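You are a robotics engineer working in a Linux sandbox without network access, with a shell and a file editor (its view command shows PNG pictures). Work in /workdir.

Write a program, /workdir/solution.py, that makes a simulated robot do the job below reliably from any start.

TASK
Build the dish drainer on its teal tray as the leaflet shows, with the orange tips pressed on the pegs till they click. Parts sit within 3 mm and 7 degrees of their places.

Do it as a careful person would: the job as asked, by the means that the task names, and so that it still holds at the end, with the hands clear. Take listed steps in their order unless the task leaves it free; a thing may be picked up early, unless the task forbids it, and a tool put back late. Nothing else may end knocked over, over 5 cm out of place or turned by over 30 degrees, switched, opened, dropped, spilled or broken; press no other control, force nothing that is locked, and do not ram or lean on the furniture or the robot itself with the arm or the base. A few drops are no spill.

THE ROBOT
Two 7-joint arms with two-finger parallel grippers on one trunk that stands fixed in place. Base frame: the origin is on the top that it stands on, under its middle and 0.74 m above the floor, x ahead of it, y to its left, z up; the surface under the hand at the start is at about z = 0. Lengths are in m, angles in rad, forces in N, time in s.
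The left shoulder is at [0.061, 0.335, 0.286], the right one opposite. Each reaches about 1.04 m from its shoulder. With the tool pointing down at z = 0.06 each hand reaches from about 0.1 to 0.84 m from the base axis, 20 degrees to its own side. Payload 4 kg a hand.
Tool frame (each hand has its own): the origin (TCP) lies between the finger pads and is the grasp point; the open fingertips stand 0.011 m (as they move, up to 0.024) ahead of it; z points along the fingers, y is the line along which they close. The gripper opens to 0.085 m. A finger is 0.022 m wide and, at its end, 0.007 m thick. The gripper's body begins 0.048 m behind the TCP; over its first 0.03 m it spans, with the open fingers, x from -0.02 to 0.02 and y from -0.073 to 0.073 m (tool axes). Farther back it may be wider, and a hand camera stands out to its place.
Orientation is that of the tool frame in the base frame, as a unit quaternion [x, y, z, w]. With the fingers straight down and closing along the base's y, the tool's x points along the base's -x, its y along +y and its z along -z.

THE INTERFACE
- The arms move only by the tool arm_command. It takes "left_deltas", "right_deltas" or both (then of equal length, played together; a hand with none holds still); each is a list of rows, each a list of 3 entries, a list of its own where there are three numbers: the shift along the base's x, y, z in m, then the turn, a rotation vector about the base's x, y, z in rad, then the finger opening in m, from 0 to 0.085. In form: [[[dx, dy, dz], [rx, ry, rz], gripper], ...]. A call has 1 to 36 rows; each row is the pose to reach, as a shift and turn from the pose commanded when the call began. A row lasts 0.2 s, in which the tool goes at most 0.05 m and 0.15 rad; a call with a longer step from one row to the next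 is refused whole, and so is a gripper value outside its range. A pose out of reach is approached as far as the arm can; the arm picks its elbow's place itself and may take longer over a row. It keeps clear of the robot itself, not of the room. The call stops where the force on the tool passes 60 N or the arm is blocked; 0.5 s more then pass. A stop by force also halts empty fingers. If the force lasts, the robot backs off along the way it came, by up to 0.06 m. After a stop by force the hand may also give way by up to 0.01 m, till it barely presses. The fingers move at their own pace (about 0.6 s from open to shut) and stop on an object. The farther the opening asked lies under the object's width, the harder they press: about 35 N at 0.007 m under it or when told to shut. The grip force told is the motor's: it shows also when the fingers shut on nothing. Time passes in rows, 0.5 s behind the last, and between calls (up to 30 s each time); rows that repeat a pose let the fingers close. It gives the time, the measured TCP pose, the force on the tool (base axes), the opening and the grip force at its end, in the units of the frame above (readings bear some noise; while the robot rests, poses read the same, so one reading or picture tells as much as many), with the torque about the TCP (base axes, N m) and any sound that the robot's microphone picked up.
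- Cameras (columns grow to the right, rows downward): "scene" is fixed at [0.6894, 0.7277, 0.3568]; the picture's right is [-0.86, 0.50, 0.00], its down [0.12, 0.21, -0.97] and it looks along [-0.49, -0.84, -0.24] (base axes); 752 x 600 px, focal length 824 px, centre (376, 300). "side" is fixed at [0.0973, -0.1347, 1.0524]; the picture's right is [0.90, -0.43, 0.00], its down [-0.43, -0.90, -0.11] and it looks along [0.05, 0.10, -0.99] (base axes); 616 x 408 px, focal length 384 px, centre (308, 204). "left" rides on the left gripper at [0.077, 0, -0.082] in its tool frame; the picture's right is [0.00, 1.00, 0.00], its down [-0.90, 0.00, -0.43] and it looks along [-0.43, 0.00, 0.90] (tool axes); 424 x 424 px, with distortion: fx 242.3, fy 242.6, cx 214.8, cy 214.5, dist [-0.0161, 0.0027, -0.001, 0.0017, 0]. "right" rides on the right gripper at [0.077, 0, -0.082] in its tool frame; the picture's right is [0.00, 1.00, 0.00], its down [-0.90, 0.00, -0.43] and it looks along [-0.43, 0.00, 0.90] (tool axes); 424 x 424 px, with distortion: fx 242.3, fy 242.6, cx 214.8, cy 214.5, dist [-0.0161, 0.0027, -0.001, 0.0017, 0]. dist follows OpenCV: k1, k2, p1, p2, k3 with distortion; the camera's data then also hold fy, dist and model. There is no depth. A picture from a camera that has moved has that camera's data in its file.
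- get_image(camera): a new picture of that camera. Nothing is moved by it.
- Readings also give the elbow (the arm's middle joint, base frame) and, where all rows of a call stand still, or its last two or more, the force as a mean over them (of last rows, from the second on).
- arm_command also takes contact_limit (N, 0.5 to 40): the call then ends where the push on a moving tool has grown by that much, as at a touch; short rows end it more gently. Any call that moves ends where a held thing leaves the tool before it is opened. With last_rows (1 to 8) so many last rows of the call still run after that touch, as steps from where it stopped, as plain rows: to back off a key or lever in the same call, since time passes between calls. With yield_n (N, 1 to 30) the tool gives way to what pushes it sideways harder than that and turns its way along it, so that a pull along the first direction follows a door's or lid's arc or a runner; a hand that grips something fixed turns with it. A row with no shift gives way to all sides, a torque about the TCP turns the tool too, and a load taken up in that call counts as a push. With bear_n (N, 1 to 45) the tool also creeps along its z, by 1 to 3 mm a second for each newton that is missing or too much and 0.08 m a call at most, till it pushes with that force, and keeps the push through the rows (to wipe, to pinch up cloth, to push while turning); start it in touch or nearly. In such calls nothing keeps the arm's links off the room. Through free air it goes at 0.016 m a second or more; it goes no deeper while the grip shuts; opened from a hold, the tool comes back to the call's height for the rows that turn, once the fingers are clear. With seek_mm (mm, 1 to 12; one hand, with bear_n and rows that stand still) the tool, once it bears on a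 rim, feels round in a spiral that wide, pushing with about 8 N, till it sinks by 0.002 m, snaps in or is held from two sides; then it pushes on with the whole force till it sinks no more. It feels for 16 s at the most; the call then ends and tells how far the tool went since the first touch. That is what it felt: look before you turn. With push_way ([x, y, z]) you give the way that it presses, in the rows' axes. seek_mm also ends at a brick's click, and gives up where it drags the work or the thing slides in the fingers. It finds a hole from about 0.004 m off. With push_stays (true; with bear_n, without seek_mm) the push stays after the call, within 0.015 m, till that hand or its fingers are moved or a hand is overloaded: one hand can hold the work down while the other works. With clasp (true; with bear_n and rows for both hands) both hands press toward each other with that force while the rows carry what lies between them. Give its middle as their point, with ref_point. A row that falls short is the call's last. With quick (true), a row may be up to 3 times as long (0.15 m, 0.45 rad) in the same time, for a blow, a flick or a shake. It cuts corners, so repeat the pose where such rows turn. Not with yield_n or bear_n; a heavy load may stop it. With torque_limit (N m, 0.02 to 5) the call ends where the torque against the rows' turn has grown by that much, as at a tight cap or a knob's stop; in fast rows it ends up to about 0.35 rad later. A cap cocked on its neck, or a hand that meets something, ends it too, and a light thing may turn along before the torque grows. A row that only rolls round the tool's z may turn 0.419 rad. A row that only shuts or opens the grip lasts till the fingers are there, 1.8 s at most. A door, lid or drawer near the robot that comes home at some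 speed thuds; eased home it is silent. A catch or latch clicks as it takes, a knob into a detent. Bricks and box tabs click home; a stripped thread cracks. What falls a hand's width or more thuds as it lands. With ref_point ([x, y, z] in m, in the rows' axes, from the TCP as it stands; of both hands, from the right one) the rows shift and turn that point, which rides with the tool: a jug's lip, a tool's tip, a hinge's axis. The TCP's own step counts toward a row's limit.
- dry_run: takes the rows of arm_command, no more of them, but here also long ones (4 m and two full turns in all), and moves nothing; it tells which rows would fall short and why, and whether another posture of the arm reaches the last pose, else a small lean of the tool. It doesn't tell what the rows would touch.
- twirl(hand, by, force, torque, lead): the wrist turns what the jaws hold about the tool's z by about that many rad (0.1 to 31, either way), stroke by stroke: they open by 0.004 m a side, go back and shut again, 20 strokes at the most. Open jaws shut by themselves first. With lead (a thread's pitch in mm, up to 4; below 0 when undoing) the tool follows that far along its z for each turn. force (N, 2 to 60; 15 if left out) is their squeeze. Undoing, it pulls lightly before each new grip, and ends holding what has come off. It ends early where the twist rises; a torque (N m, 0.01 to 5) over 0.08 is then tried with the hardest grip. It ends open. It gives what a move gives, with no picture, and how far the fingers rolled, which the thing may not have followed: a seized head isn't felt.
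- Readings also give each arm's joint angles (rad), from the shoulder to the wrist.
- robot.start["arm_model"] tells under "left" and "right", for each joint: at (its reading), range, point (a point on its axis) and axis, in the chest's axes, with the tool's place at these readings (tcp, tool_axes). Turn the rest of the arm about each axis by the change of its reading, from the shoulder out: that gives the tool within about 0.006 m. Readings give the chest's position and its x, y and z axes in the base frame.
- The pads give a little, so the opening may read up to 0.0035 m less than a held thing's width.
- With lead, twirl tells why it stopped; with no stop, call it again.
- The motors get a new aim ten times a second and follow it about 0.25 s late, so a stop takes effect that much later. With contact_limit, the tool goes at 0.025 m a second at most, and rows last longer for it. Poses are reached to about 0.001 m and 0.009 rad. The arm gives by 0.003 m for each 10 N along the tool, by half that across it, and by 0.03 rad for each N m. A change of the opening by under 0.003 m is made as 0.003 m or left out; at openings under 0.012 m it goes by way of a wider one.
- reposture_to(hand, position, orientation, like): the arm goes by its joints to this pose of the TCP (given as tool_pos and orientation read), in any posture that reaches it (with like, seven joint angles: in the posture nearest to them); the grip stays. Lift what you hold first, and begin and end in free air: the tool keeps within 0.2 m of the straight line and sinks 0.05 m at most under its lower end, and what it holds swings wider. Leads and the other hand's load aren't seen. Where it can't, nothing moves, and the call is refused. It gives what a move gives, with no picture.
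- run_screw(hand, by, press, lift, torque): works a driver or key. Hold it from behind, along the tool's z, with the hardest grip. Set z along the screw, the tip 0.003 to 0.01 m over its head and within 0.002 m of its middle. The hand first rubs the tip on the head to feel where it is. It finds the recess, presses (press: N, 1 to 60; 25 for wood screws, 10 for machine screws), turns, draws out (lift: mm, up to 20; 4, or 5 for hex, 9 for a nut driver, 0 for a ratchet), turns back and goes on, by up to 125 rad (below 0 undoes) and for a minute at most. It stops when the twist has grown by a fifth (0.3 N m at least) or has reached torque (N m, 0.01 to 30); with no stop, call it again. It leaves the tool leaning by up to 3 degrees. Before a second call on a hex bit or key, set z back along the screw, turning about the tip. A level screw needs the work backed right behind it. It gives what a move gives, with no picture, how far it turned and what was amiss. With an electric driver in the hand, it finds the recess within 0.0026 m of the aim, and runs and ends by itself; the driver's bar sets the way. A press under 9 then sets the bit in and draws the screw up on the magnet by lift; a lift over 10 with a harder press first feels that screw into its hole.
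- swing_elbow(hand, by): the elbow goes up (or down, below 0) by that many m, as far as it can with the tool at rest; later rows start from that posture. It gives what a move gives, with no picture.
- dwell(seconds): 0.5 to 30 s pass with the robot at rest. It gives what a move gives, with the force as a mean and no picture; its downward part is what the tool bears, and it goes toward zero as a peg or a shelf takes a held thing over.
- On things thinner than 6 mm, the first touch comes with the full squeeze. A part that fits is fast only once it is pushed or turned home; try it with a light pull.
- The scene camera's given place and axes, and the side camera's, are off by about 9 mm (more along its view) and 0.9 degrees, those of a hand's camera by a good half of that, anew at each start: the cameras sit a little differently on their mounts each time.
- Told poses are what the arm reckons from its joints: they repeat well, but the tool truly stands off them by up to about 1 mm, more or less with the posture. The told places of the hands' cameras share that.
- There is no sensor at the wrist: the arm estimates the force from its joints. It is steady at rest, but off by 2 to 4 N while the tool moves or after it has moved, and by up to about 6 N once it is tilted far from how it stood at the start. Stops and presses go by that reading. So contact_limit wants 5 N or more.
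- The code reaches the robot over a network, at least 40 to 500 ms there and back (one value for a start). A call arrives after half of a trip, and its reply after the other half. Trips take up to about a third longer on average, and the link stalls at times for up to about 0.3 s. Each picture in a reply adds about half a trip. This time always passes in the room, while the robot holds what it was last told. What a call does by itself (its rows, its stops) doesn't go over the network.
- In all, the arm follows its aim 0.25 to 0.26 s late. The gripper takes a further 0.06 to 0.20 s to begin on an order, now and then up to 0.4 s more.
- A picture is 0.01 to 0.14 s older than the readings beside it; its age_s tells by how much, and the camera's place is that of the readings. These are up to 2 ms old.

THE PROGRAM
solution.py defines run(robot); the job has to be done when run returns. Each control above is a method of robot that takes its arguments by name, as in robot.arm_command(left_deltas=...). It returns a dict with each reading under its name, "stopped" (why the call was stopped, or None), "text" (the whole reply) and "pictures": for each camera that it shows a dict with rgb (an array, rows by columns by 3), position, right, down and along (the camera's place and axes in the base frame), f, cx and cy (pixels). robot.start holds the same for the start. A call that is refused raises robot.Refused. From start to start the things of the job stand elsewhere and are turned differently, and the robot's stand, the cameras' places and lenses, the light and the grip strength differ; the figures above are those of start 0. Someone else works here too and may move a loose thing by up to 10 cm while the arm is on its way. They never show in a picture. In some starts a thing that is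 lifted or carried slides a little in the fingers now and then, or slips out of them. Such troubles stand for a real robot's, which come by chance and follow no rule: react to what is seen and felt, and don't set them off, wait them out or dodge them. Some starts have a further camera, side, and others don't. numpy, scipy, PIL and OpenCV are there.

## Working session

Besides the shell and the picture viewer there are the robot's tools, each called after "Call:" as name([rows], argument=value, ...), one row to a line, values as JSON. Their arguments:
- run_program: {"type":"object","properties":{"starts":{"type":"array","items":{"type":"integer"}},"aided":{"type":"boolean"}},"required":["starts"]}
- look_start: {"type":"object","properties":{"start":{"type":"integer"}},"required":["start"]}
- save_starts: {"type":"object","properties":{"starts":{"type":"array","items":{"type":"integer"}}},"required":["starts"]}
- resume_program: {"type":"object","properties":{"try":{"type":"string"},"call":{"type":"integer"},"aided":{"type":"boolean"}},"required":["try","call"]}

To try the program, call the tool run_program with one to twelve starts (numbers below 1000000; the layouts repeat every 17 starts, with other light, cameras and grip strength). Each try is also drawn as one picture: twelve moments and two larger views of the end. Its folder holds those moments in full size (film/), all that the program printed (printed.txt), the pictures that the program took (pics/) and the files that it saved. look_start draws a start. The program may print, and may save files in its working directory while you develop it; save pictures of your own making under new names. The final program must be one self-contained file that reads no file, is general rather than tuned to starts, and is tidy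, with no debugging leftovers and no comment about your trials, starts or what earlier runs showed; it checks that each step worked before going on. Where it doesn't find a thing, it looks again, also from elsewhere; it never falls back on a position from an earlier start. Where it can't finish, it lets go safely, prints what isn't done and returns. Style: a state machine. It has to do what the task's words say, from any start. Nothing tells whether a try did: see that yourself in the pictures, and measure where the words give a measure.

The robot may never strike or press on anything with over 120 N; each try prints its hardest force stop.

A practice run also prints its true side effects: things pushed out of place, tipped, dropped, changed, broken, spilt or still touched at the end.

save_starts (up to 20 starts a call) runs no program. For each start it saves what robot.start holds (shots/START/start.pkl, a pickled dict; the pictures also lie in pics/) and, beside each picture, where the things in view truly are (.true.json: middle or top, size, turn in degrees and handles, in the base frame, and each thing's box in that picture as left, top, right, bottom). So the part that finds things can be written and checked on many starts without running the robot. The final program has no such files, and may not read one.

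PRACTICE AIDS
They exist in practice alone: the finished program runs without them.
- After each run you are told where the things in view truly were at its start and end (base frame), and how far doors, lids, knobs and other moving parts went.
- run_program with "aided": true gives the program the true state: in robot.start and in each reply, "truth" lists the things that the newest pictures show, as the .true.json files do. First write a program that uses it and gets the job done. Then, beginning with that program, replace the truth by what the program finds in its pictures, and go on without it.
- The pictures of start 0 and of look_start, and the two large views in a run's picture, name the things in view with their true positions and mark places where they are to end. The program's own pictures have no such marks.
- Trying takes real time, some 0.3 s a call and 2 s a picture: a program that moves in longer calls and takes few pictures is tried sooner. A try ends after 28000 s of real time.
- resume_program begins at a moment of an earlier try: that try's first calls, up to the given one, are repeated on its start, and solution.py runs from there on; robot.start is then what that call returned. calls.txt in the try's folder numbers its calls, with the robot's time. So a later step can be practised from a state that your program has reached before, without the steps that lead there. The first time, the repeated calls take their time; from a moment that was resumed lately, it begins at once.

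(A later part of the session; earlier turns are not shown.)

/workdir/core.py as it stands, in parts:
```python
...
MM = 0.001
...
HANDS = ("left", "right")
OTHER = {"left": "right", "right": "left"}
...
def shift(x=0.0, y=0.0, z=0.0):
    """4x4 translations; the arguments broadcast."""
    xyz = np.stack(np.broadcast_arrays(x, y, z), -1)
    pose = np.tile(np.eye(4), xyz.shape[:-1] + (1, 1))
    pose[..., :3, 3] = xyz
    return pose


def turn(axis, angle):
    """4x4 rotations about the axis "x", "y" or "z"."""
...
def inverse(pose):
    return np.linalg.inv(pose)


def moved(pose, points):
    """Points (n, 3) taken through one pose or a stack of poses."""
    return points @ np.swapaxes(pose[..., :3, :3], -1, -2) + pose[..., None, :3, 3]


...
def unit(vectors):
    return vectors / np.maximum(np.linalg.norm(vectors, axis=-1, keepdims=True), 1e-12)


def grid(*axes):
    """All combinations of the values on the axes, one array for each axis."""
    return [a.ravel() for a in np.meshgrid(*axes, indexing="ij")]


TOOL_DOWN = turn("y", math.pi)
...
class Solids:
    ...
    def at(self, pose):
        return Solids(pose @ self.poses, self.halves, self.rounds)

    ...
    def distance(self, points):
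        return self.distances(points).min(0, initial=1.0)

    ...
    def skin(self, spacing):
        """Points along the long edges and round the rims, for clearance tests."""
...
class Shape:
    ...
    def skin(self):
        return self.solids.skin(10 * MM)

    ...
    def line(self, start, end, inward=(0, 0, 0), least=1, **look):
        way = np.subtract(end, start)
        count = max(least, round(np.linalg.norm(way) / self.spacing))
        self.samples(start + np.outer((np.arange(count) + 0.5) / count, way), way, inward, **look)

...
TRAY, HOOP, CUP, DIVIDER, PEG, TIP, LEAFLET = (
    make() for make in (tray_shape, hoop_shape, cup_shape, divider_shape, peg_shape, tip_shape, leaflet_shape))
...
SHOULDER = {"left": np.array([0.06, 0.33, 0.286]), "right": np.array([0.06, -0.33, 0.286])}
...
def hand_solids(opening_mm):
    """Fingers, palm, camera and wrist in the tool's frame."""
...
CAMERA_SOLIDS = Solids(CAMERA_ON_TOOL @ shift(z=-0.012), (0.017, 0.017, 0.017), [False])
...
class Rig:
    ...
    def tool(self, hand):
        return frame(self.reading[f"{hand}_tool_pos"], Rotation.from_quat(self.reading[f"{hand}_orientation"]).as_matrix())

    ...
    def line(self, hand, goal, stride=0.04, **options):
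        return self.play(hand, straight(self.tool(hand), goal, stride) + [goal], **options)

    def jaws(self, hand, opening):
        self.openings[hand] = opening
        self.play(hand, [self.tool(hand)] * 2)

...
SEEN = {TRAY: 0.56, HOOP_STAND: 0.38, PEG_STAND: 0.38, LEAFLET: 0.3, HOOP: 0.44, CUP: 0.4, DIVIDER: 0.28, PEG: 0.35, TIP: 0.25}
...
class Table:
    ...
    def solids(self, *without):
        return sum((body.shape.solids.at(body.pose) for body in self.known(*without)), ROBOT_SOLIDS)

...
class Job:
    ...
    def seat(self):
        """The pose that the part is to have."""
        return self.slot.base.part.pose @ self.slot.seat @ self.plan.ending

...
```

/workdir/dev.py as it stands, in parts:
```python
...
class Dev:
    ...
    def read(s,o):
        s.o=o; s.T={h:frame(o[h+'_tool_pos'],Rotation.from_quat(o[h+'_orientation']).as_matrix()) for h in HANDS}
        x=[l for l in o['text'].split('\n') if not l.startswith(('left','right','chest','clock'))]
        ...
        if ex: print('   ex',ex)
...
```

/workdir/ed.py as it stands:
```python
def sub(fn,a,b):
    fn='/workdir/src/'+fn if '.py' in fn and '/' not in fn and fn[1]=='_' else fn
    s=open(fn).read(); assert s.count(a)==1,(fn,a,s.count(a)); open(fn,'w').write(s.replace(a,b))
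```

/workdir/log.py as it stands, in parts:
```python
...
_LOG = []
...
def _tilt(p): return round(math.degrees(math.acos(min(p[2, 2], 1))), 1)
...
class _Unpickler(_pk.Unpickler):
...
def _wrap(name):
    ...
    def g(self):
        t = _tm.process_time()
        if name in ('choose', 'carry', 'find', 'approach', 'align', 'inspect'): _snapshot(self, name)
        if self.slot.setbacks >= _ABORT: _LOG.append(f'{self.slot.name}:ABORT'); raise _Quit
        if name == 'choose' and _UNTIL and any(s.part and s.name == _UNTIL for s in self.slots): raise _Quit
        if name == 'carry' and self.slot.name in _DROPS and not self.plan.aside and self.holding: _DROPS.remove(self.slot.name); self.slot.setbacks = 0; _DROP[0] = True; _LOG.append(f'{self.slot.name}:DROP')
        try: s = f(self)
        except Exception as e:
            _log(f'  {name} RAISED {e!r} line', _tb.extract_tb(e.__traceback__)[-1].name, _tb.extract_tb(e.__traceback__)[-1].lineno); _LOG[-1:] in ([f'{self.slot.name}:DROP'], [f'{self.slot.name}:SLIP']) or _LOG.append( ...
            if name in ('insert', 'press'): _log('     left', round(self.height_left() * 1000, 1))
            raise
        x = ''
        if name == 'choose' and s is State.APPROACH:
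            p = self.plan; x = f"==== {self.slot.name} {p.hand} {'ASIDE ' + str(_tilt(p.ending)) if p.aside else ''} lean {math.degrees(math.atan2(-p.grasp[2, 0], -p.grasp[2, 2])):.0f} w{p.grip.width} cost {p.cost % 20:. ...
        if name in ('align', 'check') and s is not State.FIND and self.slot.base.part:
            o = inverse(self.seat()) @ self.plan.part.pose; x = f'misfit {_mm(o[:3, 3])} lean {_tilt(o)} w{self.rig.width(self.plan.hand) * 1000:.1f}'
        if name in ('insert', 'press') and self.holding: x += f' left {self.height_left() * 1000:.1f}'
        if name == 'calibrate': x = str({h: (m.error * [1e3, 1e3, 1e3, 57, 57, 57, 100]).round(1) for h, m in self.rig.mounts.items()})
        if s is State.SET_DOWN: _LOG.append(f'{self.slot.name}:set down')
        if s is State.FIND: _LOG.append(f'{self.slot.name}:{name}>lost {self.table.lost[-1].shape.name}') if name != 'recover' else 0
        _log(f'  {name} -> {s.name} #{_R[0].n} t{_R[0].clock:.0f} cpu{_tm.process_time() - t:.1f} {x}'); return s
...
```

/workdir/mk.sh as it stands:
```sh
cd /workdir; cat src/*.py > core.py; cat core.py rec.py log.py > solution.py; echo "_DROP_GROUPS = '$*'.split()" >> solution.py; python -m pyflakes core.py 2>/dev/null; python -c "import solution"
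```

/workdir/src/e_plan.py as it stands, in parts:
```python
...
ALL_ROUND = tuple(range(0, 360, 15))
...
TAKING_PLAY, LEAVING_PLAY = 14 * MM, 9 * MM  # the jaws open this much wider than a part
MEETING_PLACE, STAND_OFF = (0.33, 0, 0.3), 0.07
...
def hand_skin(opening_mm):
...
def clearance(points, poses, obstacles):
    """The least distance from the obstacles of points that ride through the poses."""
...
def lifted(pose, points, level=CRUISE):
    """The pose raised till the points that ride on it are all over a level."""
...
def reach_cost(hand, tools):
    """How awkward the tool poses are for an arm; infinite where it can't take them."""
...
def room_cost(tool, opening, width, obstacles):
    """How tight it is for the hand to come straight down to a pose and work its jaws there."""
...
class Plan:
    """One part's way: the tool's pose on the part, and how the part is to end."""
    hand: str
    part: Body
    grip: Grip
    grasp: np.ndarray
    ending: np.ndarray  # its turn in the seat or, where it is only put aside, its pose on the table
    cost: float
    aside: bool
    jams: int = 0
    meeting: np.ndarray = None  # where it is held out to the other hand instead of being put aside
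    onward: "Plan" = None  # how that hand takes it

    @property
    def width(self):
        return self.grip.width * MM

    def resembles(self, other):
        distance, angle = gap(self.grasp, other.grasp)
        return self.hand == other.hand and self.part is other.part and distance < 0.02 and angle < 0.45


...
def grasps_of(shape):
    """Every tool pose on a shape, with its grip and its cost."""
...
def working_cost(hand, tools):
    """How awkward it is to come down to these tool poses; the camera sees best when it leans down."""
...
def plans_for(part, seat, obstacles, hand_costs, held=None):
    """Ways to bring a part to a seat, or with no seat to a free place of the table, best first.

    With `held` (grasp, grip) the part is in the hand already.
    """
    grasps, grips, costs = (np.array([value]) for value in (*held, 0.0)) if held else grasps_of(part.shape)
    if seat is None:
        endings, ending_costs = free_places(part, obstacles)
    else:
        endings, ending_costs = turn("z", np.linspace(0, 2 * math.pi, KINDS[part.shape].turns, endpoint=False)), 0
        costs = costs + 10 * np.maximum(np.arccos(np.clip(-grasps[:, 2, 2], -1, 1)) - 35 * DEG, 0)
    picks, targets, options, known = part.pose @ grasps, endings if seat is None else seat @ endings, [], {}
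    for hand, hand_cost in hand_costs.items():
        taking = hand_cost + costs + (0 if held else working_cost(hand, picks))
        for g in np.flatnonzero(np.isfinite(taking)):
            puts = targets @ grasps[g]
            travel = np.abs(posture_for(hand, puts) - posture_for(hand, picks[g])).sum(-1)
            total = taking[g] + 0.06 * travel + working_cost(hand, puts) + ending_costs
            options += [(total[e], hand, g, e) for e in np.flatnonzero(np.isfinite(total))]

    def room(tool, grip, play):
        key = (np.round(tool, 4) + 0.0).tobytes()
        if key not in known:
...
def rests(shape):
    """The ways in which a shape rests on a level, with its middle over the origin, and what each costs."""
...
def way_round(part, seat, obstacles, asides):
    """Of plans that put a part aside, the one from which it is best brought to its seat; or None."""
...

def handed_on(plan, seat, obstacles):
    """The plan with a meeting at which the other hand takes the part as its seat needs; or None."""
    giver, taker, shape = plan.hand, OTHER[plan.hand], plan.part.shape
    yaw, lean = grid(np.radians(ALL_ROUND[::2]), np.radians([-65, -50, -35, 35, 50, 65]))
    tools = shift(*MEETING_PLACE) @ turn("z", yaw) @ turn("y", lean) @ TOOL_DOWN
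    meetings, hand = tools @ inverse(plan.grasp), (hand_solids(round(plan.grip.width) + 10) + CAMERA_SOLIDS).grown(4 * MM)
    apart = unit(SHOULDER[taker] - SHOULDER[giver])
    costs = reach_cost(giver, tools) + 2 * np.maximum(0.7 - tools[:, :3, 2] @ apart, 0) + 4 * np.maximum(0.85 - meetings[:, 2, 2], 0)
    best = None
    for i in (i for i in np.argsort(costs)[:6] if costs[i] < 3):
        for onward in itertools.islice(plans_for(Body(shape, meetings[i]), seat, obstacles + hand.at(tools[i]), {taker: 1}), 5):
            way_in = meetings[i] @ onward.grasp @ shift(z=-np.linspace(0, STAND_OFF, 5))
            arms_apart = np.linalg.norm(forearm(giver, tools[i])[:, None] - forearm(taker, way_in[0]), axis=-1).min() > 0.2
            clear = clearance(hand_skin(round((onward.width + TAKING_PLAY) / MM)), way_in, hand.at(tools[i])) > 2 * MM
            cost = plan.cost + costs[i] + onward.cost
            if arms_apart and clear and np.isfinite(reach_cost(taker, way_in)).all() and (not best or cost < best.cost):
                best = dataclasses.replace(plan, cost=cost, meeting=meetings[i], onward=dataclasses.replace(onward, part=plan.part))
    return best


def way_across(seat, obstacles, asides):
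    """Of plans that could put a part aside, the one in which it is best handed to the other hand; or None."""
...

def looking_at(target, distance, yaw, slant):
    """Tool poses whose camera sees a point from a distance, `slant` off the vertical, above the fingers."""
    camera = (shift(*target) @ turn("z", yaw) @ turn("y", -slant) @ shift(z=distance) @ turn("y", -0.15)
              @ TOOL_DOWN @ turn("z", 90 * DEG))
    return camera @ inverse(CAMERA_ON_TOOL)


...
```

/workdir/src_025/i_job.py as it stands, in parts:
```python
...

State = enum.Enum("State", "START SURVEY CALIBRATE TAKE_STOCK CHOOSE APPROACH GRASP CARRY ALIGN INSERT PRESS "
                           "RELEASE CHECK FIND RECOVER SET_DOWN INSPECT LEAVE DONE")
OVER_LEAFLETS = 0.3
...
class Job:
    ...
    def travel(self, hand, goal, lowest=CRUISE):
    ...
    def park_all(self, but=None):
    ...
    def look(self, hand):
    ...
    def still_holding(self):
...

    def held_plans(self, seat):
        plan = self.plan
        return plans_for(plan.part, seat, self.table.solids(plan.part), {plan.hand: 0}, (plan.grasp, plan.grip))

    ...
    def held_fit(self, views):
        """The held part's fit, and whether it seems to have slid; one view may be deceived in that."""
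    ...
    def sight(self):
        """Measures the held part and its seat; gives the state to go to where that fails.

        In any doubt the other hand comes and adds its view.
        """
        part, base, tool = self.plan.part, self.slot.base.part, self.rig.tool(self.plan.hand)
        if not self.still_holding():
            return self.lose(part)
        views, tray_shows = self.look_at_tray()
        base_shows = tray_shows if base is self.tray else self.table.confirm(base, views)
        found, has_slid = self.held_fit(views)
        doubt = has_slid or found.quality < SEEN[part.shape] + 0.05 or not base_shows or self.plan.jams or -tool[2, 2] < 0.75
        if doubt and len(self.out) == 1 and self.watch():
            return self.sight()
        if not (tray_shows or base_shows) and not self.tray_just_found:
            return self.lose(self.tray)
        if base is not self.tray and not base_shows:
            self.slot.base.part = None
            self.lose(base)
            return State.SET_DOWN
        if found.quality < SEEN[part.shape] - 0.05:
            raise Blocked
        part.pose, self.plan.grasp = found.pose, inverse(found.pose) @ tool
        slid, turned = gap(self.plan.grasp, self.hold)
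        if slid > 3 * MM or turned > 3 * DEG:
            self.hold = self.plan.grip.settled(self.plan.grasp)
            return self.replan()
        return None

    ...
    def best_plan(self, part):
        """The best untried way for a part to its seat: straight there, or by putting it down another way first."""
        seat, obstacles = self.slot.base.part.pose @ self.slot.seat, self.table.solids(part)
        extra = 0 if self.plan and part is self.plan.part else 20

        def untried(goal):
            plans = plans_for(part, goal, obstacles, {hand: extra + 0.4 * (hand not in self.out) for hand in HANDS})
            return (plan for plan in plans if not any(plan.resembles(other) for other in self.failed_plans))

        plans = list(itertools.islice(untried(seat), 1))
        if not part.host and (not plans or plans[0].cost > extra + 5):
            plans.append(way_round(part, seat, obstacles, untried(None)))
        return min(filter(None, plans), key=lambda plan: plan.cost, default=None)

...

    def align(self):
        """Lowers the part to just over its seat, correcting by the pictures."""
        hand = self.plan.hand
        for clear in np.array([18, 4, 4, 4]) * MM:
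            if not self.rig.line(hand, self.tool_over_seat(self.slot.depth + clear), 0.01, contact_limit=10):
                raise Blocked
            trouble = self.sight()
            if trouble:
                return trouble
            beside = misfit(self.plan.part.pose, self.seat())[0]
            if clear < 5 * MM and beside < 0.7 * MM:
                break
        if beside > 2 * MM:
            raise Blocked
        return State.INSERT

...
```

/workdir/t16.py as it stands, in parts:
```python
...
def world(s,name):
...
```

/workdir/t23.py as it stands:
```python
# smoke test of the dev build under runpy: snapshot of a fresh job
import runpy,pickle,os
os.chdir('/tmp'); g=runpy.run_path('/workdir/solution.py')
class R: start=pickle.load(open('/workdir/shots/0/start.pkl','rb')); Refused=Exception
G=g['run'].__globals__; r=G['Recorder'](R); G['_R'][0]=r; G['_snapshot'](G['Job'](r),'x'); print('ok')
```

```bash
cd /workdir; cat > t32.py <<'EOF'
from t16 import *
def lean(g): return round(math.degrees(math.atan2(-g[2,0],-g[2,2])))
def one(a):
    s,name,seed=a; T,sl,p=world(s,name); rng=np.random.default_rng(s+100*seed); O=T.solids(p); seat=sl.base.part.pose@sl.seat; skin=p.shape.solids.skin(0.005)
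    R=[r for r,c in rests(p.shape) if r[2,2]<0.5]; home=p.pose[:3,3]
    for k in range(500):
        xy=(home+(seat[:3,3]-home)*rng.uniform())[:2]+rng.normal(size=2)*0.06
        p.pose=shift(*xy)@turn('z',rng.uniform(0,7))@R[rng.integers(len(R))]
        if clearance(skin,[p.pose],O)>0.004: break
    H={h:0 for h in HANDS}; t=time.process_time(); d=next(plans_for(p,seat,O,H),None)
    r=way_round(p,seat,O,plans_for(p,None,O,H)); t1=time.process_time(); x=way_across(seat,O,plans_for(p,None,O,H)); t2=time.process_time()
    s=f"{s} room {clearance(skin,[p.pose],O)*1000:.0f} D {d and round(d.cost,1)} R {r and round(r.cost,1)} X {x and round(x.cost,1)} t{t1-t:.0f}+{t2-t1:.0f}"
    if x: g=x.meeting@x.grasp; s+=f" {x.hand} z{x.grip.point[2]} w{x.grip.width} l{lean(x.grasp)} dir{g[:3,2].round(1)} -> z{x.onward.grip.point[2]} w{x.onward.grip.width} l{lean(x.onward.grasp)} dir{(x.meeting@x.onward.grasp)[:3,2].round(1)}"
    return s
if __name__=='__main__':
    for name in sys.argv[1:]:
        with Pool(2) as P: R=P.map(one,[(s,name,0) for s in range(17)],1)
        print(name); print('\n'.join(R))
EOF
time python t32.py divider "peg 2"
```

```text
divider
0 room 9 D None R 16.0 X 23.0 t1+33 right z42 w46.6 l-40 dir[ 0.   0.8 -0.6] -> z89 w28 l68 dir[-0.  -0.8 -0.5]
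1 room 5 D None R 18.5 X 10.9 t2+64 left z42 w46.6 l-75 dir[-0.5 -0.8 -0.4] -> z86 w12 l23 dir[-0.3  0.3 -0.9]
2 room 33 D None R 15.1 X 10.2 t1+22 left z89 w28 l90 dir[-0.8 -0.5 -0.4] -> z86 w12 l0 dir[ 0.4  0.2 -0.9]
3 room 17 D None R 20.6 X 15.5 t3+21 left z42 w46.6 l120 dir[-0.  -0.9 -0.4] -> z89 w28 l0 dir[ 0.   0.8 -0.6]
4 room 10 D 10.8 R 15.3 X 9.9 t2+19 right z89 w28 l90 dir[-0.5  0.8 -0.4] -> z86 w12 l0 dir[ 0.2 -0.4 -0.9]
5 room 53 D 14.5 R 14.7 X 10.5 t3+60 right z42 w46.6 l-75 dir[-0.5  0.8 -0.4] -> z86 w12 l37 dir[ 0.6  0.2 -0.8]
6 room 7 D None R 15.1 X 13.6 t2+52 right z42 w46.6 l-75 dir[ 0.   0.9 -0.4] -> z89 w28 l37 dir[-0.  -0.7 -0.7]
7 room 30 D None R 16.0 X 10.0 t2+21 left z89 w28 l90 dir[-0.  -0.9 -0.4] -> z86 w12 l0 dir[-0.   0.4 -0.9]
8 room 8 D None R 16.6 X 10.4 t1+12 right z42 w46.6 l75 dir[-0.5  0.8 -0.4] -> z86 w12 l0 dir[ 0.1 -0.2 -1. ]
9 room 14 D None R 18.0 X 10.6 t2+6 left z42 w46.6 l75 dir[-0.  -0.9 -0.4] -> z86 w12 l8 dir[-0.1  0.2 -1. ]
10 room 12 D None R 16.6 X 11.1 t2+23 left z42 w46.6 l-75 dir[-0.5 -0.8 -0.4] -> z86 w12 l0 dir[ 0.1  0.2 -1. ]
11 room 33 D None R 14.9 X 9.1 t3+16 right z42 w46.6 l-75 dir[-0.5  0.8 -0.4] -> z86 w12 l0 dir[ 0.1 -0.2 -1. ]
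12 room 59 D None R 17.1 X 11.0 t1+29 left z89 w28 l90 dir[-0.5 -0.8 -0.4] -> z86 w12 l0 dir[ 0.2  0.4 -0.9]
13 room 30 D None R 17.7 X 9.0 t2+21 right z42 w46.6 l75 dir[-0.5  0.8 -0.4] -> z86 w12 l0 dir[ 0.1 -0.2 -1. ]
14 room 7 D None R 17.3 X 14.7 t2+57 left z42 w46.6 l-75 dir[-0.  -0.9 -0.4] -> z89 w28 l37 dir[ 0.   0.7 -0.7]
15 room 4 D None R 16.6 X 9.4 t2+7 left z42 w46.6 l-75 dir[-0.  -0.9 -0.4] -> z86 w12 l0 dir[-0.   0.2 -1. ]
16 room 30 D 12.2 R 16.0 X 9.2 t1+36 right z89 w28 l-90 dir[-0.5  0.8 -0.4] -> z86 w12 l0 dir[ 0.2 -0.4 -0.9]
Still running in the background as job /tmp/bash_jobs.1000/6cdfeea817f8 (pid 9922).
```

```bash
cd /workdir; kill -- -$(cat /tmp/bash_jobs.1000/6cdfeea817f8/pid); python - <<'EOF'
from ed import sub
import re
p='src/e_plan.py'; s=open(p).read()
a=s.index('def handed_on('); b=s.index('def looking_at(')
s=s[:a]+'''def distinct(plans, count):
    """The first few plans that don't resemble each other."""
    kept = []
    for plan in itertools.islice(plans, 100 * count):
        if not any(plan.resembles(other) for other in kept):
            kept.append(plan)
            if len(kept) == count:
                break
    return kept


def meeting_for(giver, taker):
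    """The best pose of a part in which it passes from one plan's grasp to another's, and what it costs."""
    way_in = taker.grasp @ shift(z=-np.linspace(0, STAND_OFF, 8))
    holder = sum((hand_solids(round((giver.width + play) / MM)) for play in (0, LEAVING_PLAY)), CAMERA_SOLIDS).at(giver.grasp)
    points = np.concatenate([hand_skin(round((taker.width + play) / MM)) for play in (0, TAKING_PLAY)])
    if any(holder.distance(moved(pose, points)).min() < 9 * MM for pose in way_in):
        return None, np.inf
    yaw, lean, roll = grid(np.radians(ALL_ROUND), np.radians(np.arange(-70, 71, 14)), np.radians([-25, 0, 25]))
    meetings = shift(*MEETING_PLACE) @ turn("z", yaw) @ turn("y", lean) @ turn("x", roll) @ TOOL_DOWN @ inverse(giver.grasp)
    costs = 0.0
    for hand, grasp in ((giver.hand, giver.grasp), (taker.hand, way_in[0]), (taker.hand, way_in[-1])):
        tools = meetings @ grasp
        outward = -tools[:, :3, 2] @ unit(SHOULDER[hand] - SHOULDER[OTHER[hand]])
        costs += np.where((outward < 0.3) | (tools[:, 2, 2] > -0.25), np.inf, reach_cost(hand, tools) + 1 - outward)
    return meetings[np.argmin(costs)], costs.min()


def way_across(part, seat, obstacles, asides):
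    """Of plans that could put a part aside, the one in which it is best handed to the other hand; or None."""
    takers = {hand: distinct(plans_for(part, seat, obstacles, {hand: 0}, grasps_of(part.shape)), 16) for hand in HANDS}
    best = None
    for giver in distinct(asides, 16):
        for taker in takers[OTHER[giver.hand]]:
            if giver.cost + taker.cost < (best.cost if best else np.inf):
                meeting, cost = meeting_for(giver, taker)
                if giver.cost + taker.cost + cost < (best.cost if best else np.inf):
                    best = dataclasses.replace(giver, cost=giver.cost + taker.cost + cost, meeting=meeting, onward=taker)
    return best


'''+s[b:]
open(p,'w').write(s)
sub('e_plan.py','''    With `held` (grasp, grip) the part is in the hand already.
    """
    grasps, grips, costs = (np.array([value]) for value in (*held, 0.0)) if held else grasps_of(part.shape)
''','''    With `held` (grasps, grips, costs) the part is in the hand already, in one of these ways.
    """
    grasps, grips, costs = map(np.array, held or grasps_of(part.shape))
''')
sub('e_plan.py','''        taking = hand_cost + costs + (0 if held else working_cost(hand, picks))
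        for g in np.flatnonzero(np.isfinite(taking)):''','''        taking = hand_cost + costs + (0 if held else working_cost(hand, picks))
        for g in np.flatnonzero(taking < taking.min() + 15):''')
sub('i_job.py','(plan.grasp, plan.grip))','([plan.grasp], [plan.grip], [0.0]))')
EOF
sh build.sh; sed -i 's/way_across(seat/way_across(p,seat/' t32.py; time timeout 500 python t32.py divider "peg 2"
```

```text
divider
0 room 9 D None R 16.0 X 14.2 t1+8 right z42 w46.6 l-40 dir[-0.4  0.3 -0.9] -> z89 w28 l30 dir[-0.4 -0.8 -0.5]
1 room 5 D None R 18.5 X 8.8 t2+9 left z42 w46.6 l-75 dir[-0.5 -0.3 -0.8] -> z86 w12 l30 dir[-0.3  0.9 -0.4]
2 room 33 D None R 15.1 X 7.6 t1+8 left z42 w46.6 l-75 dir[-0.5 -0.3 -0.8] -> z86 w12 l30 dir[-0.3  0.9 -0.4]
3 room 17 D None R 20.6 X 7.4 t3+6 right z42 w46.6 l120 dir[ 0.   0.8 -0.6] -> z86 w12 l0 dir[ 0.  -0.9 -0.4]
4 room 10 D 10.8 R 15.3 X 9.3 t2+12 right z42 w46.6 l-75 dir[-0.5  0.3 -0.8] -> z86 w12 l30 dir[-0.3 -0.9 -0.4]
5 room 53 D 14.5 R 14.7 X 7.5 t3+12 right z42 w46.6 l-75 dir[ 0.2  0.4 -0.9] -> z86 w12 l30 dir[ 0.1 -0.8 -0.6]
6 room 7 D None R 15.1 X 7.5 t2+10 left z42 w46.6 l-75 dir[ 0.2 -0.4 -0.9] -> z86 w12 l30 dir[ 0.1  0.8 -0.6]
7 room 30 D None R 16.0 X 9.1 t2+9 left z42 w46.6 l-75 dir[-0.5 -0.3 -0.8] -> z86 w12 l30 dir[-0.3  0.9 -0.4]
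8 room 8 D None R 16.6 X 7.7 t1+7 right z42 w46.6 l120 dir[ 0.   0.8 -0.6] -> z86 w12 l0 dir[ 0.  -0.9 -0.4]
9 room 14 D None R 18.0 X 9.8 t2+6 left z42 w46.6 l75 dir[-0.4 -0.3 -0.9] -> z86 w12 l0 dir[-0.3  0.8 -0.5]
10 room 12 D None R 16.6 X 7.5 t2+9 right z42 w46.6 l120 dir[ 0.   0.8 -0.6] -> z86 w12 l0 dir[ 0.  -0.9 -0.4]
11 room 33 D None R 14.9 X 7.7 t4+8 right z42 w46.6 l-75 dir[-0.5  0.3 -0.8] -> z86 w12 l30 dir[-0.3 -0.9 -0.4]
12 room 59 D None R 17.1 X 7.5 t1+8 right z42 w46.6 l120 dir[ 0.   0.8 -0.6] -> z86 w12 l0 dir[ 0.  -0.9 -0.4]
13 room 30 D None R 17.7 X 8.0 t2+7 right z42 w46.6 l-75 dir[ 0.2  0.4 -0.9] -> z86 w12 l30 dir[ 0.1 -0.8 -0.6]
14 room 7 D None R 17.3 X 8.7 t2+7 left z42 w46.6 l-75 dir[-0.5 -0.3 -0.8] -> z86 w12 l30 dir[-0.3  0.9 -0.4]
15 room 4 D None R 16.6 X 7.5 t2+7 right z42 w46.6 l120 dir[-0.1  0.7 -0.7] -> z86 w12 l16 dir[-0.  -0.9 -0.3]
16 room 30 D 12.2 R 16.0 X 7.7 t1+12 right z42 w46.6 l-75 dir[ 0.2  0.4 -0.9] -> z86 w12 l30 dir[ 0.1 -0.8 -0.6]
peg 2
0 room 38 D 6.0 R 9.1 X 8.5 t4+13 right z20 w12 l-60 dir[-0.4  0.3 -0.9] -> z82 w12 l0 dir[-0.4 -0.7 -0.6]
1 room 52 D 15.6 R 9.5 X 7.2 t6+12 right z20 w12 l-75 dir[-0.4  0.3 -0.9] -> z82 w12 l0 dir[-0.3 -0.8 -0.5]
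2 room 27 D 5.8 R 9.0 X 6.7 t3+13 left z20 w12 l90 dir[-0.  -0.5 -0.9] -> z82 w12 l0 dir[ 0.   0.9 -0.5]
3 room 19 D None R 10.1 X 7.2 t3+9 right z20 w12 l135 dir[ 0.   0.9 -0.3] -> z82 w12 l0 dir[-0.  -0.9 -0.4]
4 room 7 D 11.3 R 13.9 X 9.4 t5+11 left z20 w12 l-50 dir[-0.4 -0.3 -0.9] -> z82 w12 l23 dir[-0.3  0.8 -0.5]
5 room 20 D None R 8.7 X 6.4 t4+10 left z20 w12 l90 dir[-0.  -0.5 -0.9] -> z82 w12 l0 dir[ 0.   0.9 -0.5]
6 room 6 D 5.4 R 8.5 X None t2+7
7 room 4 D None R None X None t1+6
8 room 32 D None R 8.5 X 6.8 t3+9 right z20 w12 l120 dir[ 0.   0.8 -0.6] -> z82 w12 l0 dir[ 0.  -0.9 -0.4]
9 room 42 D None R 12.3 X None t3+8
10 room 18 D 6.9 R 10.1 X None t3+8
11 room 14 D None R 14.9 X 6.5 t4+13 right z20 w12 l90 dir[ 0.   0.5 -0.9] -> z82 w12 l0 dir[ 0.  -0.9 -0.5]
12 room 19 D None R 10.3 X 7.8 t4+10 right z20 w12 l-75 dir[-0.4  0.3 -0.9] -> z82 w12 l0 dir[-0.3 -0.8 -0.5]
13 room 70 D None R 12.1 X None t4+6
14 room 16 D 9.9 R 10.0 X 7.9 t2+13 right z20 w12 l-60 dir[-0.5  0.3 -0.8] -> z82 w12 l23 dir[-0.2 -0.8 -0.5]
15 room 25 D 13.0 R 8.6 X 6.8 t3+12 left z20 w12 l-90 dir[-0.  -0.5 -0.9] -> z82 w12 l0 dir[ 0.   0.9 -0.5]
16 room 17 D 11.6 R 9.2 X 6.4 t2+14 right z20 w12 l90 dir[ 0.   0.5 -0.9] -> z82 w12 l0 dir[-0.  -0.9 -0.5]
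real	3m37.080s
user	6m20.861s
sys	0m22.909s
```

```bash
cd /workdir; python - <<'EOF'
from ed import sub
sub('e_plan.py','''    ending: np.ndarray  # its turn in the seat or, where it is only put aside, its pose on the table
    cost: float
    aside: bool
    jams: int = 0
    meeting: np.ndarray = None  # where it is held out to the other hand instead of being put aside
    onward: "Plan" = None  # how that hand takes it
''','''    ending: np.ndarray  # its turn in the seat or, where it is only put aside or handed over, its pose then
    cost: float
    aside: bool = False
    onward: "Plan" = None  # how the other hand takes it over
    jams: int = 0
''')
p='src/e_plan.py'; s=open(p).read()
a=s.index('def way_across('); b=s.index('def looking_at(')
s=s[:a]+'''def pickings(part, obstacles, hand_costs):
    """Ways just to pick a part up, about the best first."""
    grasps, grips, costs = grasps_of(part.shape)
    options = [(cost, hand, g) for hand, hand_cost in hand_costs.items()
               for g, cost in enumerate(hand_cost + costs + working_cost(hand, part.pose @ grasps)) if np.isfinite(cost)]
    for cost, hand, g in sorted(options):
        cost += room_cost(part.pose @ grasps[g], grips[g].width * MM + TAKING_PLAY, grips[g].width * MM, obstacles)
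        if np.isfinite(cost):
            yield Plan(hand, part, grips[g], grasps[g], part.pose, cost)


def way_across(part, seat, obstacles, givers):
    """Of plans that pick a part up, the one after which the other hand best takes it to its seat; or None."""
    takers = {hand: distinct(plans_for(part, seat, obstacles, {hand: 1}, grasps_of(part.shape)), 16) for hand in HANDS}
    best = None
    for giver in distinct(givers, 50):
        for taker in takers[OTHER[giver.hand]]:
            if giver.cost + taker.cost + 1 < (best.cost if best else np.inf):
                meeting, cost = meeting_for(giver, taker)
                if giver.cost + taker.cost + cost < (best.cost if best else np.inf):
                    best = dataclasses.replace(giver, ending=meeting, cost=giver.cost + taker.cost + cost, onward=taker)
    return best


'''+s[b:]
open(p,'w').write(s)
sub('e_plan.py','''    for plan in itertools.islice(plans, 100 * count):''','''    for plan in plans:''')
sub('i_job.py','''        """The best untried way for a part to its seat: straight there, or by putting it down another way first."""
        seat, obstacles = self.slot.base.part.pose @ self.slot.seat, self.table.solids(part)
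        extra = 0 if self.plan and part is self.plan.part else 20

        def untried(goal):
            plans = plans_for(part, goal, obstacles, {hand: extra + 0.4 * (hand not in self.out) for hand in HANDS})
            return (plan for plan in plans if not any(plan.resembles(other) for other in self.failed_plans))

        plans = list(itertools.islice(untried(seat), 1))
        if not part.host and (not plans or plans[0].cost > extra + 5):
            plans.append(way_round(part, seat, obstacles, untried(None)))
''','''        """The best untried way for a part to its seat: straight there, by way of the table, or from hand to hand."""
        seat, obstacles = self.slot.base.part.pose @ self.slot.seat, self.table.solids(part)
        extra = 0 if self.plan and part is self.plan.part else 20
        hand_costs = {hand: extra + 0.4 * (hand not in self.out) for hand in HANDS}

        def untried(plans):
            return (plan for plan in plans if not any(plan.resembles(other) for other in self.failed_plans))

        plans = list(itertools.islice(untried(plans_for(part, seat, obstacles, hand_costs)), 1))
        if not part.host and (not plans or plans[0].cost > extra + 5):
            plans.append(way_round(part, seat, obstacles, untried(plans_for(part, None, obstacles, hand_costs))))
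            if part.shape is not TIP:
                plans.append(way_across(part, seat, obstacles, untried(pickings(part, obstacles, hand_costs))))
''')
sub('i_job.py','CHOOSE APPROACH GRASP CARRY ALIGN INSERT PRESS "\n                           "RELEASE','CHOOSE APPROACH GRASP HAND_OVER CARRY ALIGN INSERT "\n                           "PRESS RELEASE')
sub('i_job.py','''            return State.SET_DOWN
        self.park_all(but=hand)
        self.travel(hand, lifted(self.tool_over_seat''','''            return State.SET_DOWN
        self.park_all(but=hand)
        if self.plan.onward:
            return State.HAND_OVER
        self.travel(hand, lifted(self.tool_over_seat''')
sub('i_job.py','''    def align(self):''','''    def hand_over(self):
        """Holds the part out to the other hand, which sees it, takes it, and goes on with it."""
        giver, taker, part = self.plan, self.plan.onward, self.plan.part
        self.travel(giver.hand, giver.ending @ giver.grasp)
        self.rig.openings[taker.hand] = min(taker.width + TAKING_PLAY, 0.085)
        self.travel(taker.hand, giver.ending @ taker.grasp @ shift(z=-STAND_OFF))
        try:
            for back in (STAND_OFF / 3, 0):
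                found = self.held_fit([self.look(giver.hand), self.look(taker.hand)])[0]
                if not self.still_holding() or found.quality < SEEN[part.shape] - 0.05:
                    raise Blocked
                if not self.rig.line(taker.hand, found.pose @ taker.grasp @ shift(z=-back), 0.01, contact_limit=10):
                    raise Blocked
            self.rig.jaws(taker.hand, max(taker.width - 10 * MM, 0))
            if abs(self.rig.width(taker.hand) - taker.width) > 4.5 * MM:
                raise Blocked
            self.plan, self.hold = taker, taker.grasp
        finally:
            self.withdraw(giver if self.plan is taker else taker)
        return State.CARRY

    def align(self):''')
sub('i_job.py','''    def held_plans(self, seat):''','''    def withdraw(self, plan):
        """Opens a plan's hand and draws it back along its fingers."""
        self.rig.jaws(plan.hand, min(plan.width + LEAVING_PLAY, 0.085))
        self.rig.line(plan.hand, self.rig.tool(plan.hand) @ shift(z=-STAND_OFF), 0.015)

    def held_plans(self, seat):''')
EOF
sh build.sh; sed -i 's/way_across(p,seat,O,plans_for(p,None,O,H))/way_across(p,seat,O,pickings(p,O,H))/; s/x\.meeting/x.ending/g' t32.py; time timeout 560 python t32.py "peg 2" "hoop 3" | cut -c1-130
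```

```text
peg 2
0 room 38 D 6.0 R 9.1 X 9.8 t3+8 left z20 w12 l-75 dir[-0.4 -0.3 -0.9] -> z82 w12 l0 dir[-0.3  0.8 -0.5]
1 room 52 D 15.6 R 9.5 X 7.9 t6+7 right z20 w12 l-75 dir[-0.4  0.3 -0.9] -> z82 w12 l0 dir[-0.3 -0.8 -0.5]
2 room 27 D 5.8 R 9.0 X 7.7 t3+8 left z20 w12 l90 dir[-0.  -0.5 -0.9] -> z82 w12 l0 dir[ 0.   0.9 -0.5]
3 room 19 D None R 10.1 X 7.5 t3+7 right z20 w12 l135 dir[ 0.   0.9 -0.3] -> z82 w12 l0 dir[-0.  -0.9 -0.4]
4 room 7 D 11.3 R 13.9 X 9.8 t5+8 left z20 w12 l-60 dir[-0.4 -0.3 -0.9] -> z82 w12 l23 dir[-0.1  0.9 -0.5]
5 room 20 D None R 8.7 X 7.3 t4+6 left z20 w12 l90 dir[-0.  -0.5 -0.9] -> z82 w12 l0 dir[ 0.   0.9 -0.5]
6 room 6 D 5.4 R 8.5 X None t1+6
7 room 4 D None R None X None t1+5
8 room 32 D None R 8.5 X 7.5 t3+6 left z20 w12 l-90 dir[-0.  -0.5 -0.9] -> z82 w12 l0 dir[ 0.   0.9 -0.5]
9 room 42 D None R 12.3 X None t2+6
10 room 18 D 6.9 R 10.1 X None t3+6
11 room 14 D None R 14.9 X 7.5 t4+7 left z20 w12 l90 dir[-0.  -0.5 -0.9] -> z82 w12 l0 dir[ 0.   0.9 -0.5]
12 room 19 D None R 10.3 X 9.2 t4+7 right z20 w12 l-60 dir[-0.4  0.3 -0.9] -> z82 w12 l0 dir[-0.4 -0.7 -0.6]
13 room 70 D None R 12.1 X None t4+6
14 room 16 D 9.9 R 10.0 X 8.4 t2+7 right z20 w12 l-60 dir[-0.5  0.3 -0.8] -> z82 w12 l23 dir[-0.2 -0.8 -0.5]
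15 room 25 D 13.0 R 8.6 X 7.8 t3+7 left z20 w12 l-90 dir[-0.  -0.5 -0.9] -> z82 w12 l0 dir[ 0.   0.9 -0.5]
16 room 17 D 11.6 R 9.2 X 7.4 t3+9 right z20 w12 l90 dir[ 0.   0.5 -0.9] -> z82 w12 l0 dir[-0.  -0.9 -0.5]
hoop 3
0 room 20 D None R 19.1 X 8.5 t8+5 right z58 w8 l90 dir[ 0.   0.5 -0.9] -> z84.5 w13 l0 dir[ 0.  -0.9 -0.5]
1 room 33 D None R 18.4 X 8.1 t7+5 left z58 w8 l90 dir[ 0.1 -0.5 -0.9] -> z84.5 w13 l0 dir[-0.2  0.9 -0.5]
2 room 12 D None R 19.2 X 12.9 t4+5 left z25 w8 l-60 dir[ 0.4 -0.3 -0.9] -> z84.5 w13 l0 dir[ 0.4  0.7 -0.6]
3 room 22 D None R 20.9 X 8.3 t4+5 left z58 w8 l135 dir[-0.2 -0.9 -0.3] -> z84.5 w13 l0 dir[ 0.1  0.9 -0.4]
4 room 16 D None R 17.9 X 9.8 t7+6 left z58 w8 l105 dir[ 0.2 -0.6 -0.7] -> z84.5 w13 l0 dir[-0.2  0.9 -0.5]
5 room 7 D None R 20.5 X 11.9 t4+5 left z25 w8 l-60 dir[-0.4 -0.3 -0.9] -> z84.5 w13 l0 dir[-0.4  0.7 -0.6]
6 room 8 D None R 18.5 X 9.9 t2+5 left z58 w8 l120 dir[ 0.  -0.9 -0.5] -> z84.5 w13 l0 dir[-0.2  0.9 -0.5]
7 room 13 D None R 22.9 X 11.1 t7+6 right z58 w8 l105 dir[ 0.   0.7 -0.7] -> z84.5 w13 l0 dir[-0.  -0.9 -0.5]
8 room 7 D 14.0 R 18.9 X 9.4 t3+5 left z58 w8 l105 dir[-0.  -0.7 -0.7] -> z84.5 w13 l0 dir[ 0.   0.9 -0.5]
9 room 11 D None R 15.9 X 8.2 t3+6 left z58 w8 l105 dir[-0.  -0.7 -0.7] -> z84.5 w13 l0 dir[ 0.   0.9 -0.5]
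10 room 14 D None R 17.2 X 8.7 t5+6 right z58 w8 l90 dir[-0.3  0.5 -0.8] -> z84.5 w13 l0 dir[-0.2 -0.9 -0.5]
11 room 24 D None R 17.7 X 8.8 t4+5 right z58 w8 l90 dir[ 0.   0.5 -0.9] -> z84.5 w13 l0 dir[ 0.  -0.9 -0.5]
12 room 27 D 15.8 R 15.9 X 8.5 t4+6 left z58 w8 l90 dir[-0.  -0.5 -0.9] -> z84.5 w13 l0 dir[ 0.   0.9 -0.5]
13 room 45 D None R 18.3 X 8.4 t4+5 left z58 w8 l105 dir[-0.3 -0.7 -0.7] -> z84.5 w13 l0 dir[-0.1  0.9 -0.5]
14 room 7 D 13.6 R 18.5 X 10.9 t4+5 left z25 w8 l105 dir[-0.  -0.7 -0.7] -> z84.5 w13 l0 dir[ 0.   0.9 -0.5]
15 room 5 D None R 45.1 X 8.3 t13+7 left z58 w8 l90 dir[-0.  -0.5 -0.9] -> z84.5 w13 l0 dir[ 0.   0.9 -0.5]
16 room 12 D 15.2 R 21.4 X 11.1 t5+5 left z25 w8 l-75 dir[-0.4 -0.3 -0.9] -> z84.5 w13 l0 dir[-0.3  0.8 -0.5]
real	3m6.076s
user	5m42.447s
sys	0m9.730s
```

```bash
cd /workdir; python - <<'EOF'
from ed import sub
sub('i_job.py','''        self.travel(giver.hand, giver.ending @ giver.grasp)
''','''        self.travel(giver.hand, giver.ending @ giver.grasp)
        part.pose = giver.ending
''')
s=open('log.py').read()
s=s.replace("and not self.plan.aside and self.holding: _DROPS","and not self.plan.aside and not self.plan.onward and self.holding: _DROPS")
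s=s.replace("""{'ASIDE ' + str(_tilt(p.ending)) if p.aside else ''}""","""{'ASIDE ' + str(_tilt(p.ending)) if p.aside else 'ACROSS' if p.onward else ''}""")
s=s.replace("        if s is State.SET_DOWN:","        if name == 'hand_over': _LOG.append(f'{self.slot.name}:handed')\n        if s is State.SET_DOWN:")
s=s.replace("'align', 'inspect'): _snapshot","'align', 'inspect', 'hand_over'): _snapshot")
open('log.py','w').write(s)
EOF
sh mk.sh divider+2; echo "_ABORT=6; _SKIP=['hoop','peg','tip']" >> solution.py; python t23.py 2>&1 | tail -3
```

```text
ok
```

Call:
run_program(starts=[49,50], aided=true)

```text
start 49: the program ran to its end; ended at 461 s after 172 calls; force stops 0; side effects: none; picture: runs/027_start49/film.png
truly, at the start (base frame, m): drainer tray middle [0.16, 0.026, 0.017], turned 96.0 degrees; plate hoop middle [0.424, 0.309, 0.053], turned -79.0 degrees; plate hoop middle [0.432, 0.269, 0.053], turned -79.0 degrees; plate hoop middle [0.44, 0.23, 0.053], turned -79.0 degrees; plate hoop middle [0.447, 0.191, 0.053], turned -79.0 degrees; cup peg middle [0.297, -0.187, 0.061], turned -69.0 degrees; cup peg middle [0.338, -0.171, 0.061], turned -69.0 degrees; cup peg middle [0.379, -0.155, 0.061], turned -69.0 degrees; cutlery cup middle [0.419, 0.091, 0.039], turned 84.0 degrees; cup divider middle [0.422, -0.139, 0.055], turned -69.0 degrees; peg tip middle [0.283, 0.146, 0.009], turned 154.0 degrees; peg tip middle [0.588, -0.208, 0.009], turned -139.0 degrees; peg tip middle [0.486, -0.224, 0.009], turned 102.0 degrees; dish drainer leaflet middle [0.626, 0.051, 0.133], turned -92.0 degrees; peg block middle [0.36, -0.162, 0.014], turned -69.0 degrees; hoop block middle [0.436, 0.25, 0.013], turned -79.0 degrees
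truly, at the end (base frame, m): drainer tray middle [0.16, 0.026, 0.017], turned 96.0 degrees; plate hoop middle [0.424, 0.309, 0.053], turned -79.0 degrees; plate hoop middle [0.432, 0.269, 0.053], turned -79.0 degrees; plate hoop middle [0.44, 0.23, 0.053], turned -79.0 degrees; plate hoop middle [0.447, 0.191, 0.053], turned -79.0 degrees; cup peg middle [0.297, -0.187, 0.061], turned -69.0 degrees; cup peg middle [0.338, -0.171, 0.061], turned -69.0 degrees; cup peg middle [0.379, -0.155, 0.061], turned -69.0 degrees; cutlery cup middle [0.124, 0.119, 0.053], turned 96.0 degrees; cup divider middle [0.124, 0.119, 0.065], turned 96.0 degrees; peg tip middle [0.283, 0.146, 0.009], turned 154.0 degrees; peg tip middle [0.588, -0.208, 0.009], turned -139.0 degrees; peg tip middle [0.486, -0.224, 0.009], turned 102.0 degrees; soap pump middle [0.375, 0.755, 0.079], turned -90.0 degrees; tile shard middle [0.265, -0.519, 0.007], turned -37.0 degrees; tile shard middle [0.357, -0.519, 0.007], turned -94.0 degrees
The dish drainer is built.
t461 [divider] DROP, handed, DROP, SLIP, carry>lost divider

start 50: the program ran to its end; ended at 426 s after 160 calls; force stops 0; side effects: none; picture: runs/027_start50/film.png
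truly, at the start (base frame, m): drainer tray middle [0.221, 0.1, 0.017], turned 55.0 degrees; plate hoop middle [0.301, 0.439, 0.053], turned -91.0 degrees; plate hoop middle [0.3, 0.399, 0.053], turned -91.0 degrees; plate hoop middle [0.299, 0.359, 0.053], turned -91.0 degrees; plate hoop middle [0.298, 0.319, 0.053], turned -91.0 degrees; cup peg middle [0.277, -0.258, 0.061], turned -77.0 degrees; cup peg middle [0.32, -0.248, 0.061], turned -77.0 degrees; cup peg middle [0.363, -0.238, 0.061], turned -77.0 degrees; cutlery cup middle [0.424, -0.044, 0.039], turned 78.0 degrees; cup divider middle [0.408, -0.227, 0.055], turned -77.0 degrees; peg tip middle [0.442, 0.261, 0.009], turned 92.0 degrees; peg tip middle [0.479, 0.308, 0.009], turned -102.0 degrees; peg tip middle [0.372, -0.147, 0.009], turned 80.0 degrees; dish drainer leaflet middle [0.624, 0.103, 0.133], turned -87.0 degrees; tile shard middle [0.455, -0.373, 0.007], turned -38.0 degrees; peg block middle [0.343, -0.242, 0.014], turned -77.0 degrees
truly, at the end (base frame, m): drainer tray middle [0.221, 0.1, 0.017], turned 55.0 degrees; plate hoop middle [0.301, 0.439, 0.053], turned -91.0 degrees; plate hoop middle [0.3, 0.399, 0.053], turned -91.0 degrees; plate hoop middle [0.299, 0.359, 0.053], turned -91.0 degrees; plate hoop middle [0.298, 0.319, 0.053], turned -91.0 degrees; cup peg middle [0.277, -0.258, 0.061], turned -77.0 degrees; cup peg middle [0.319, -0.248, 0.061], turned -77.0 degrees; cup peg middle [0.362, -0.238, 0.061], turned -77.0 degrees; cutlery cup middle [0.255, 0.194, 0.053], turned 55.0 degrees; cup divider middle [0.255, 0.194, 0.065], turned -125.0 degrees; peg tip middle [0.442, 0.261, 0.009], turned 92.0 degrees; peg tip middle [0.479, 0.308, 0.009], turned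 -102.0 degrees; peg tip middle [0.372, -0.147, 0.009], turned 80.0 degrees; tile shard middle [0.265, -0.469, 0.007], turned -37.0 degrees; trivet frame middle [0.33, -0.64, 0.01], turned -90.0 degrees; tile shard middle [0.357, -0.469, 0.007], turned -94.0 degrees
The dish drainer is built.
t426 [divider] DROP, handed, DROP, watch, slid
```

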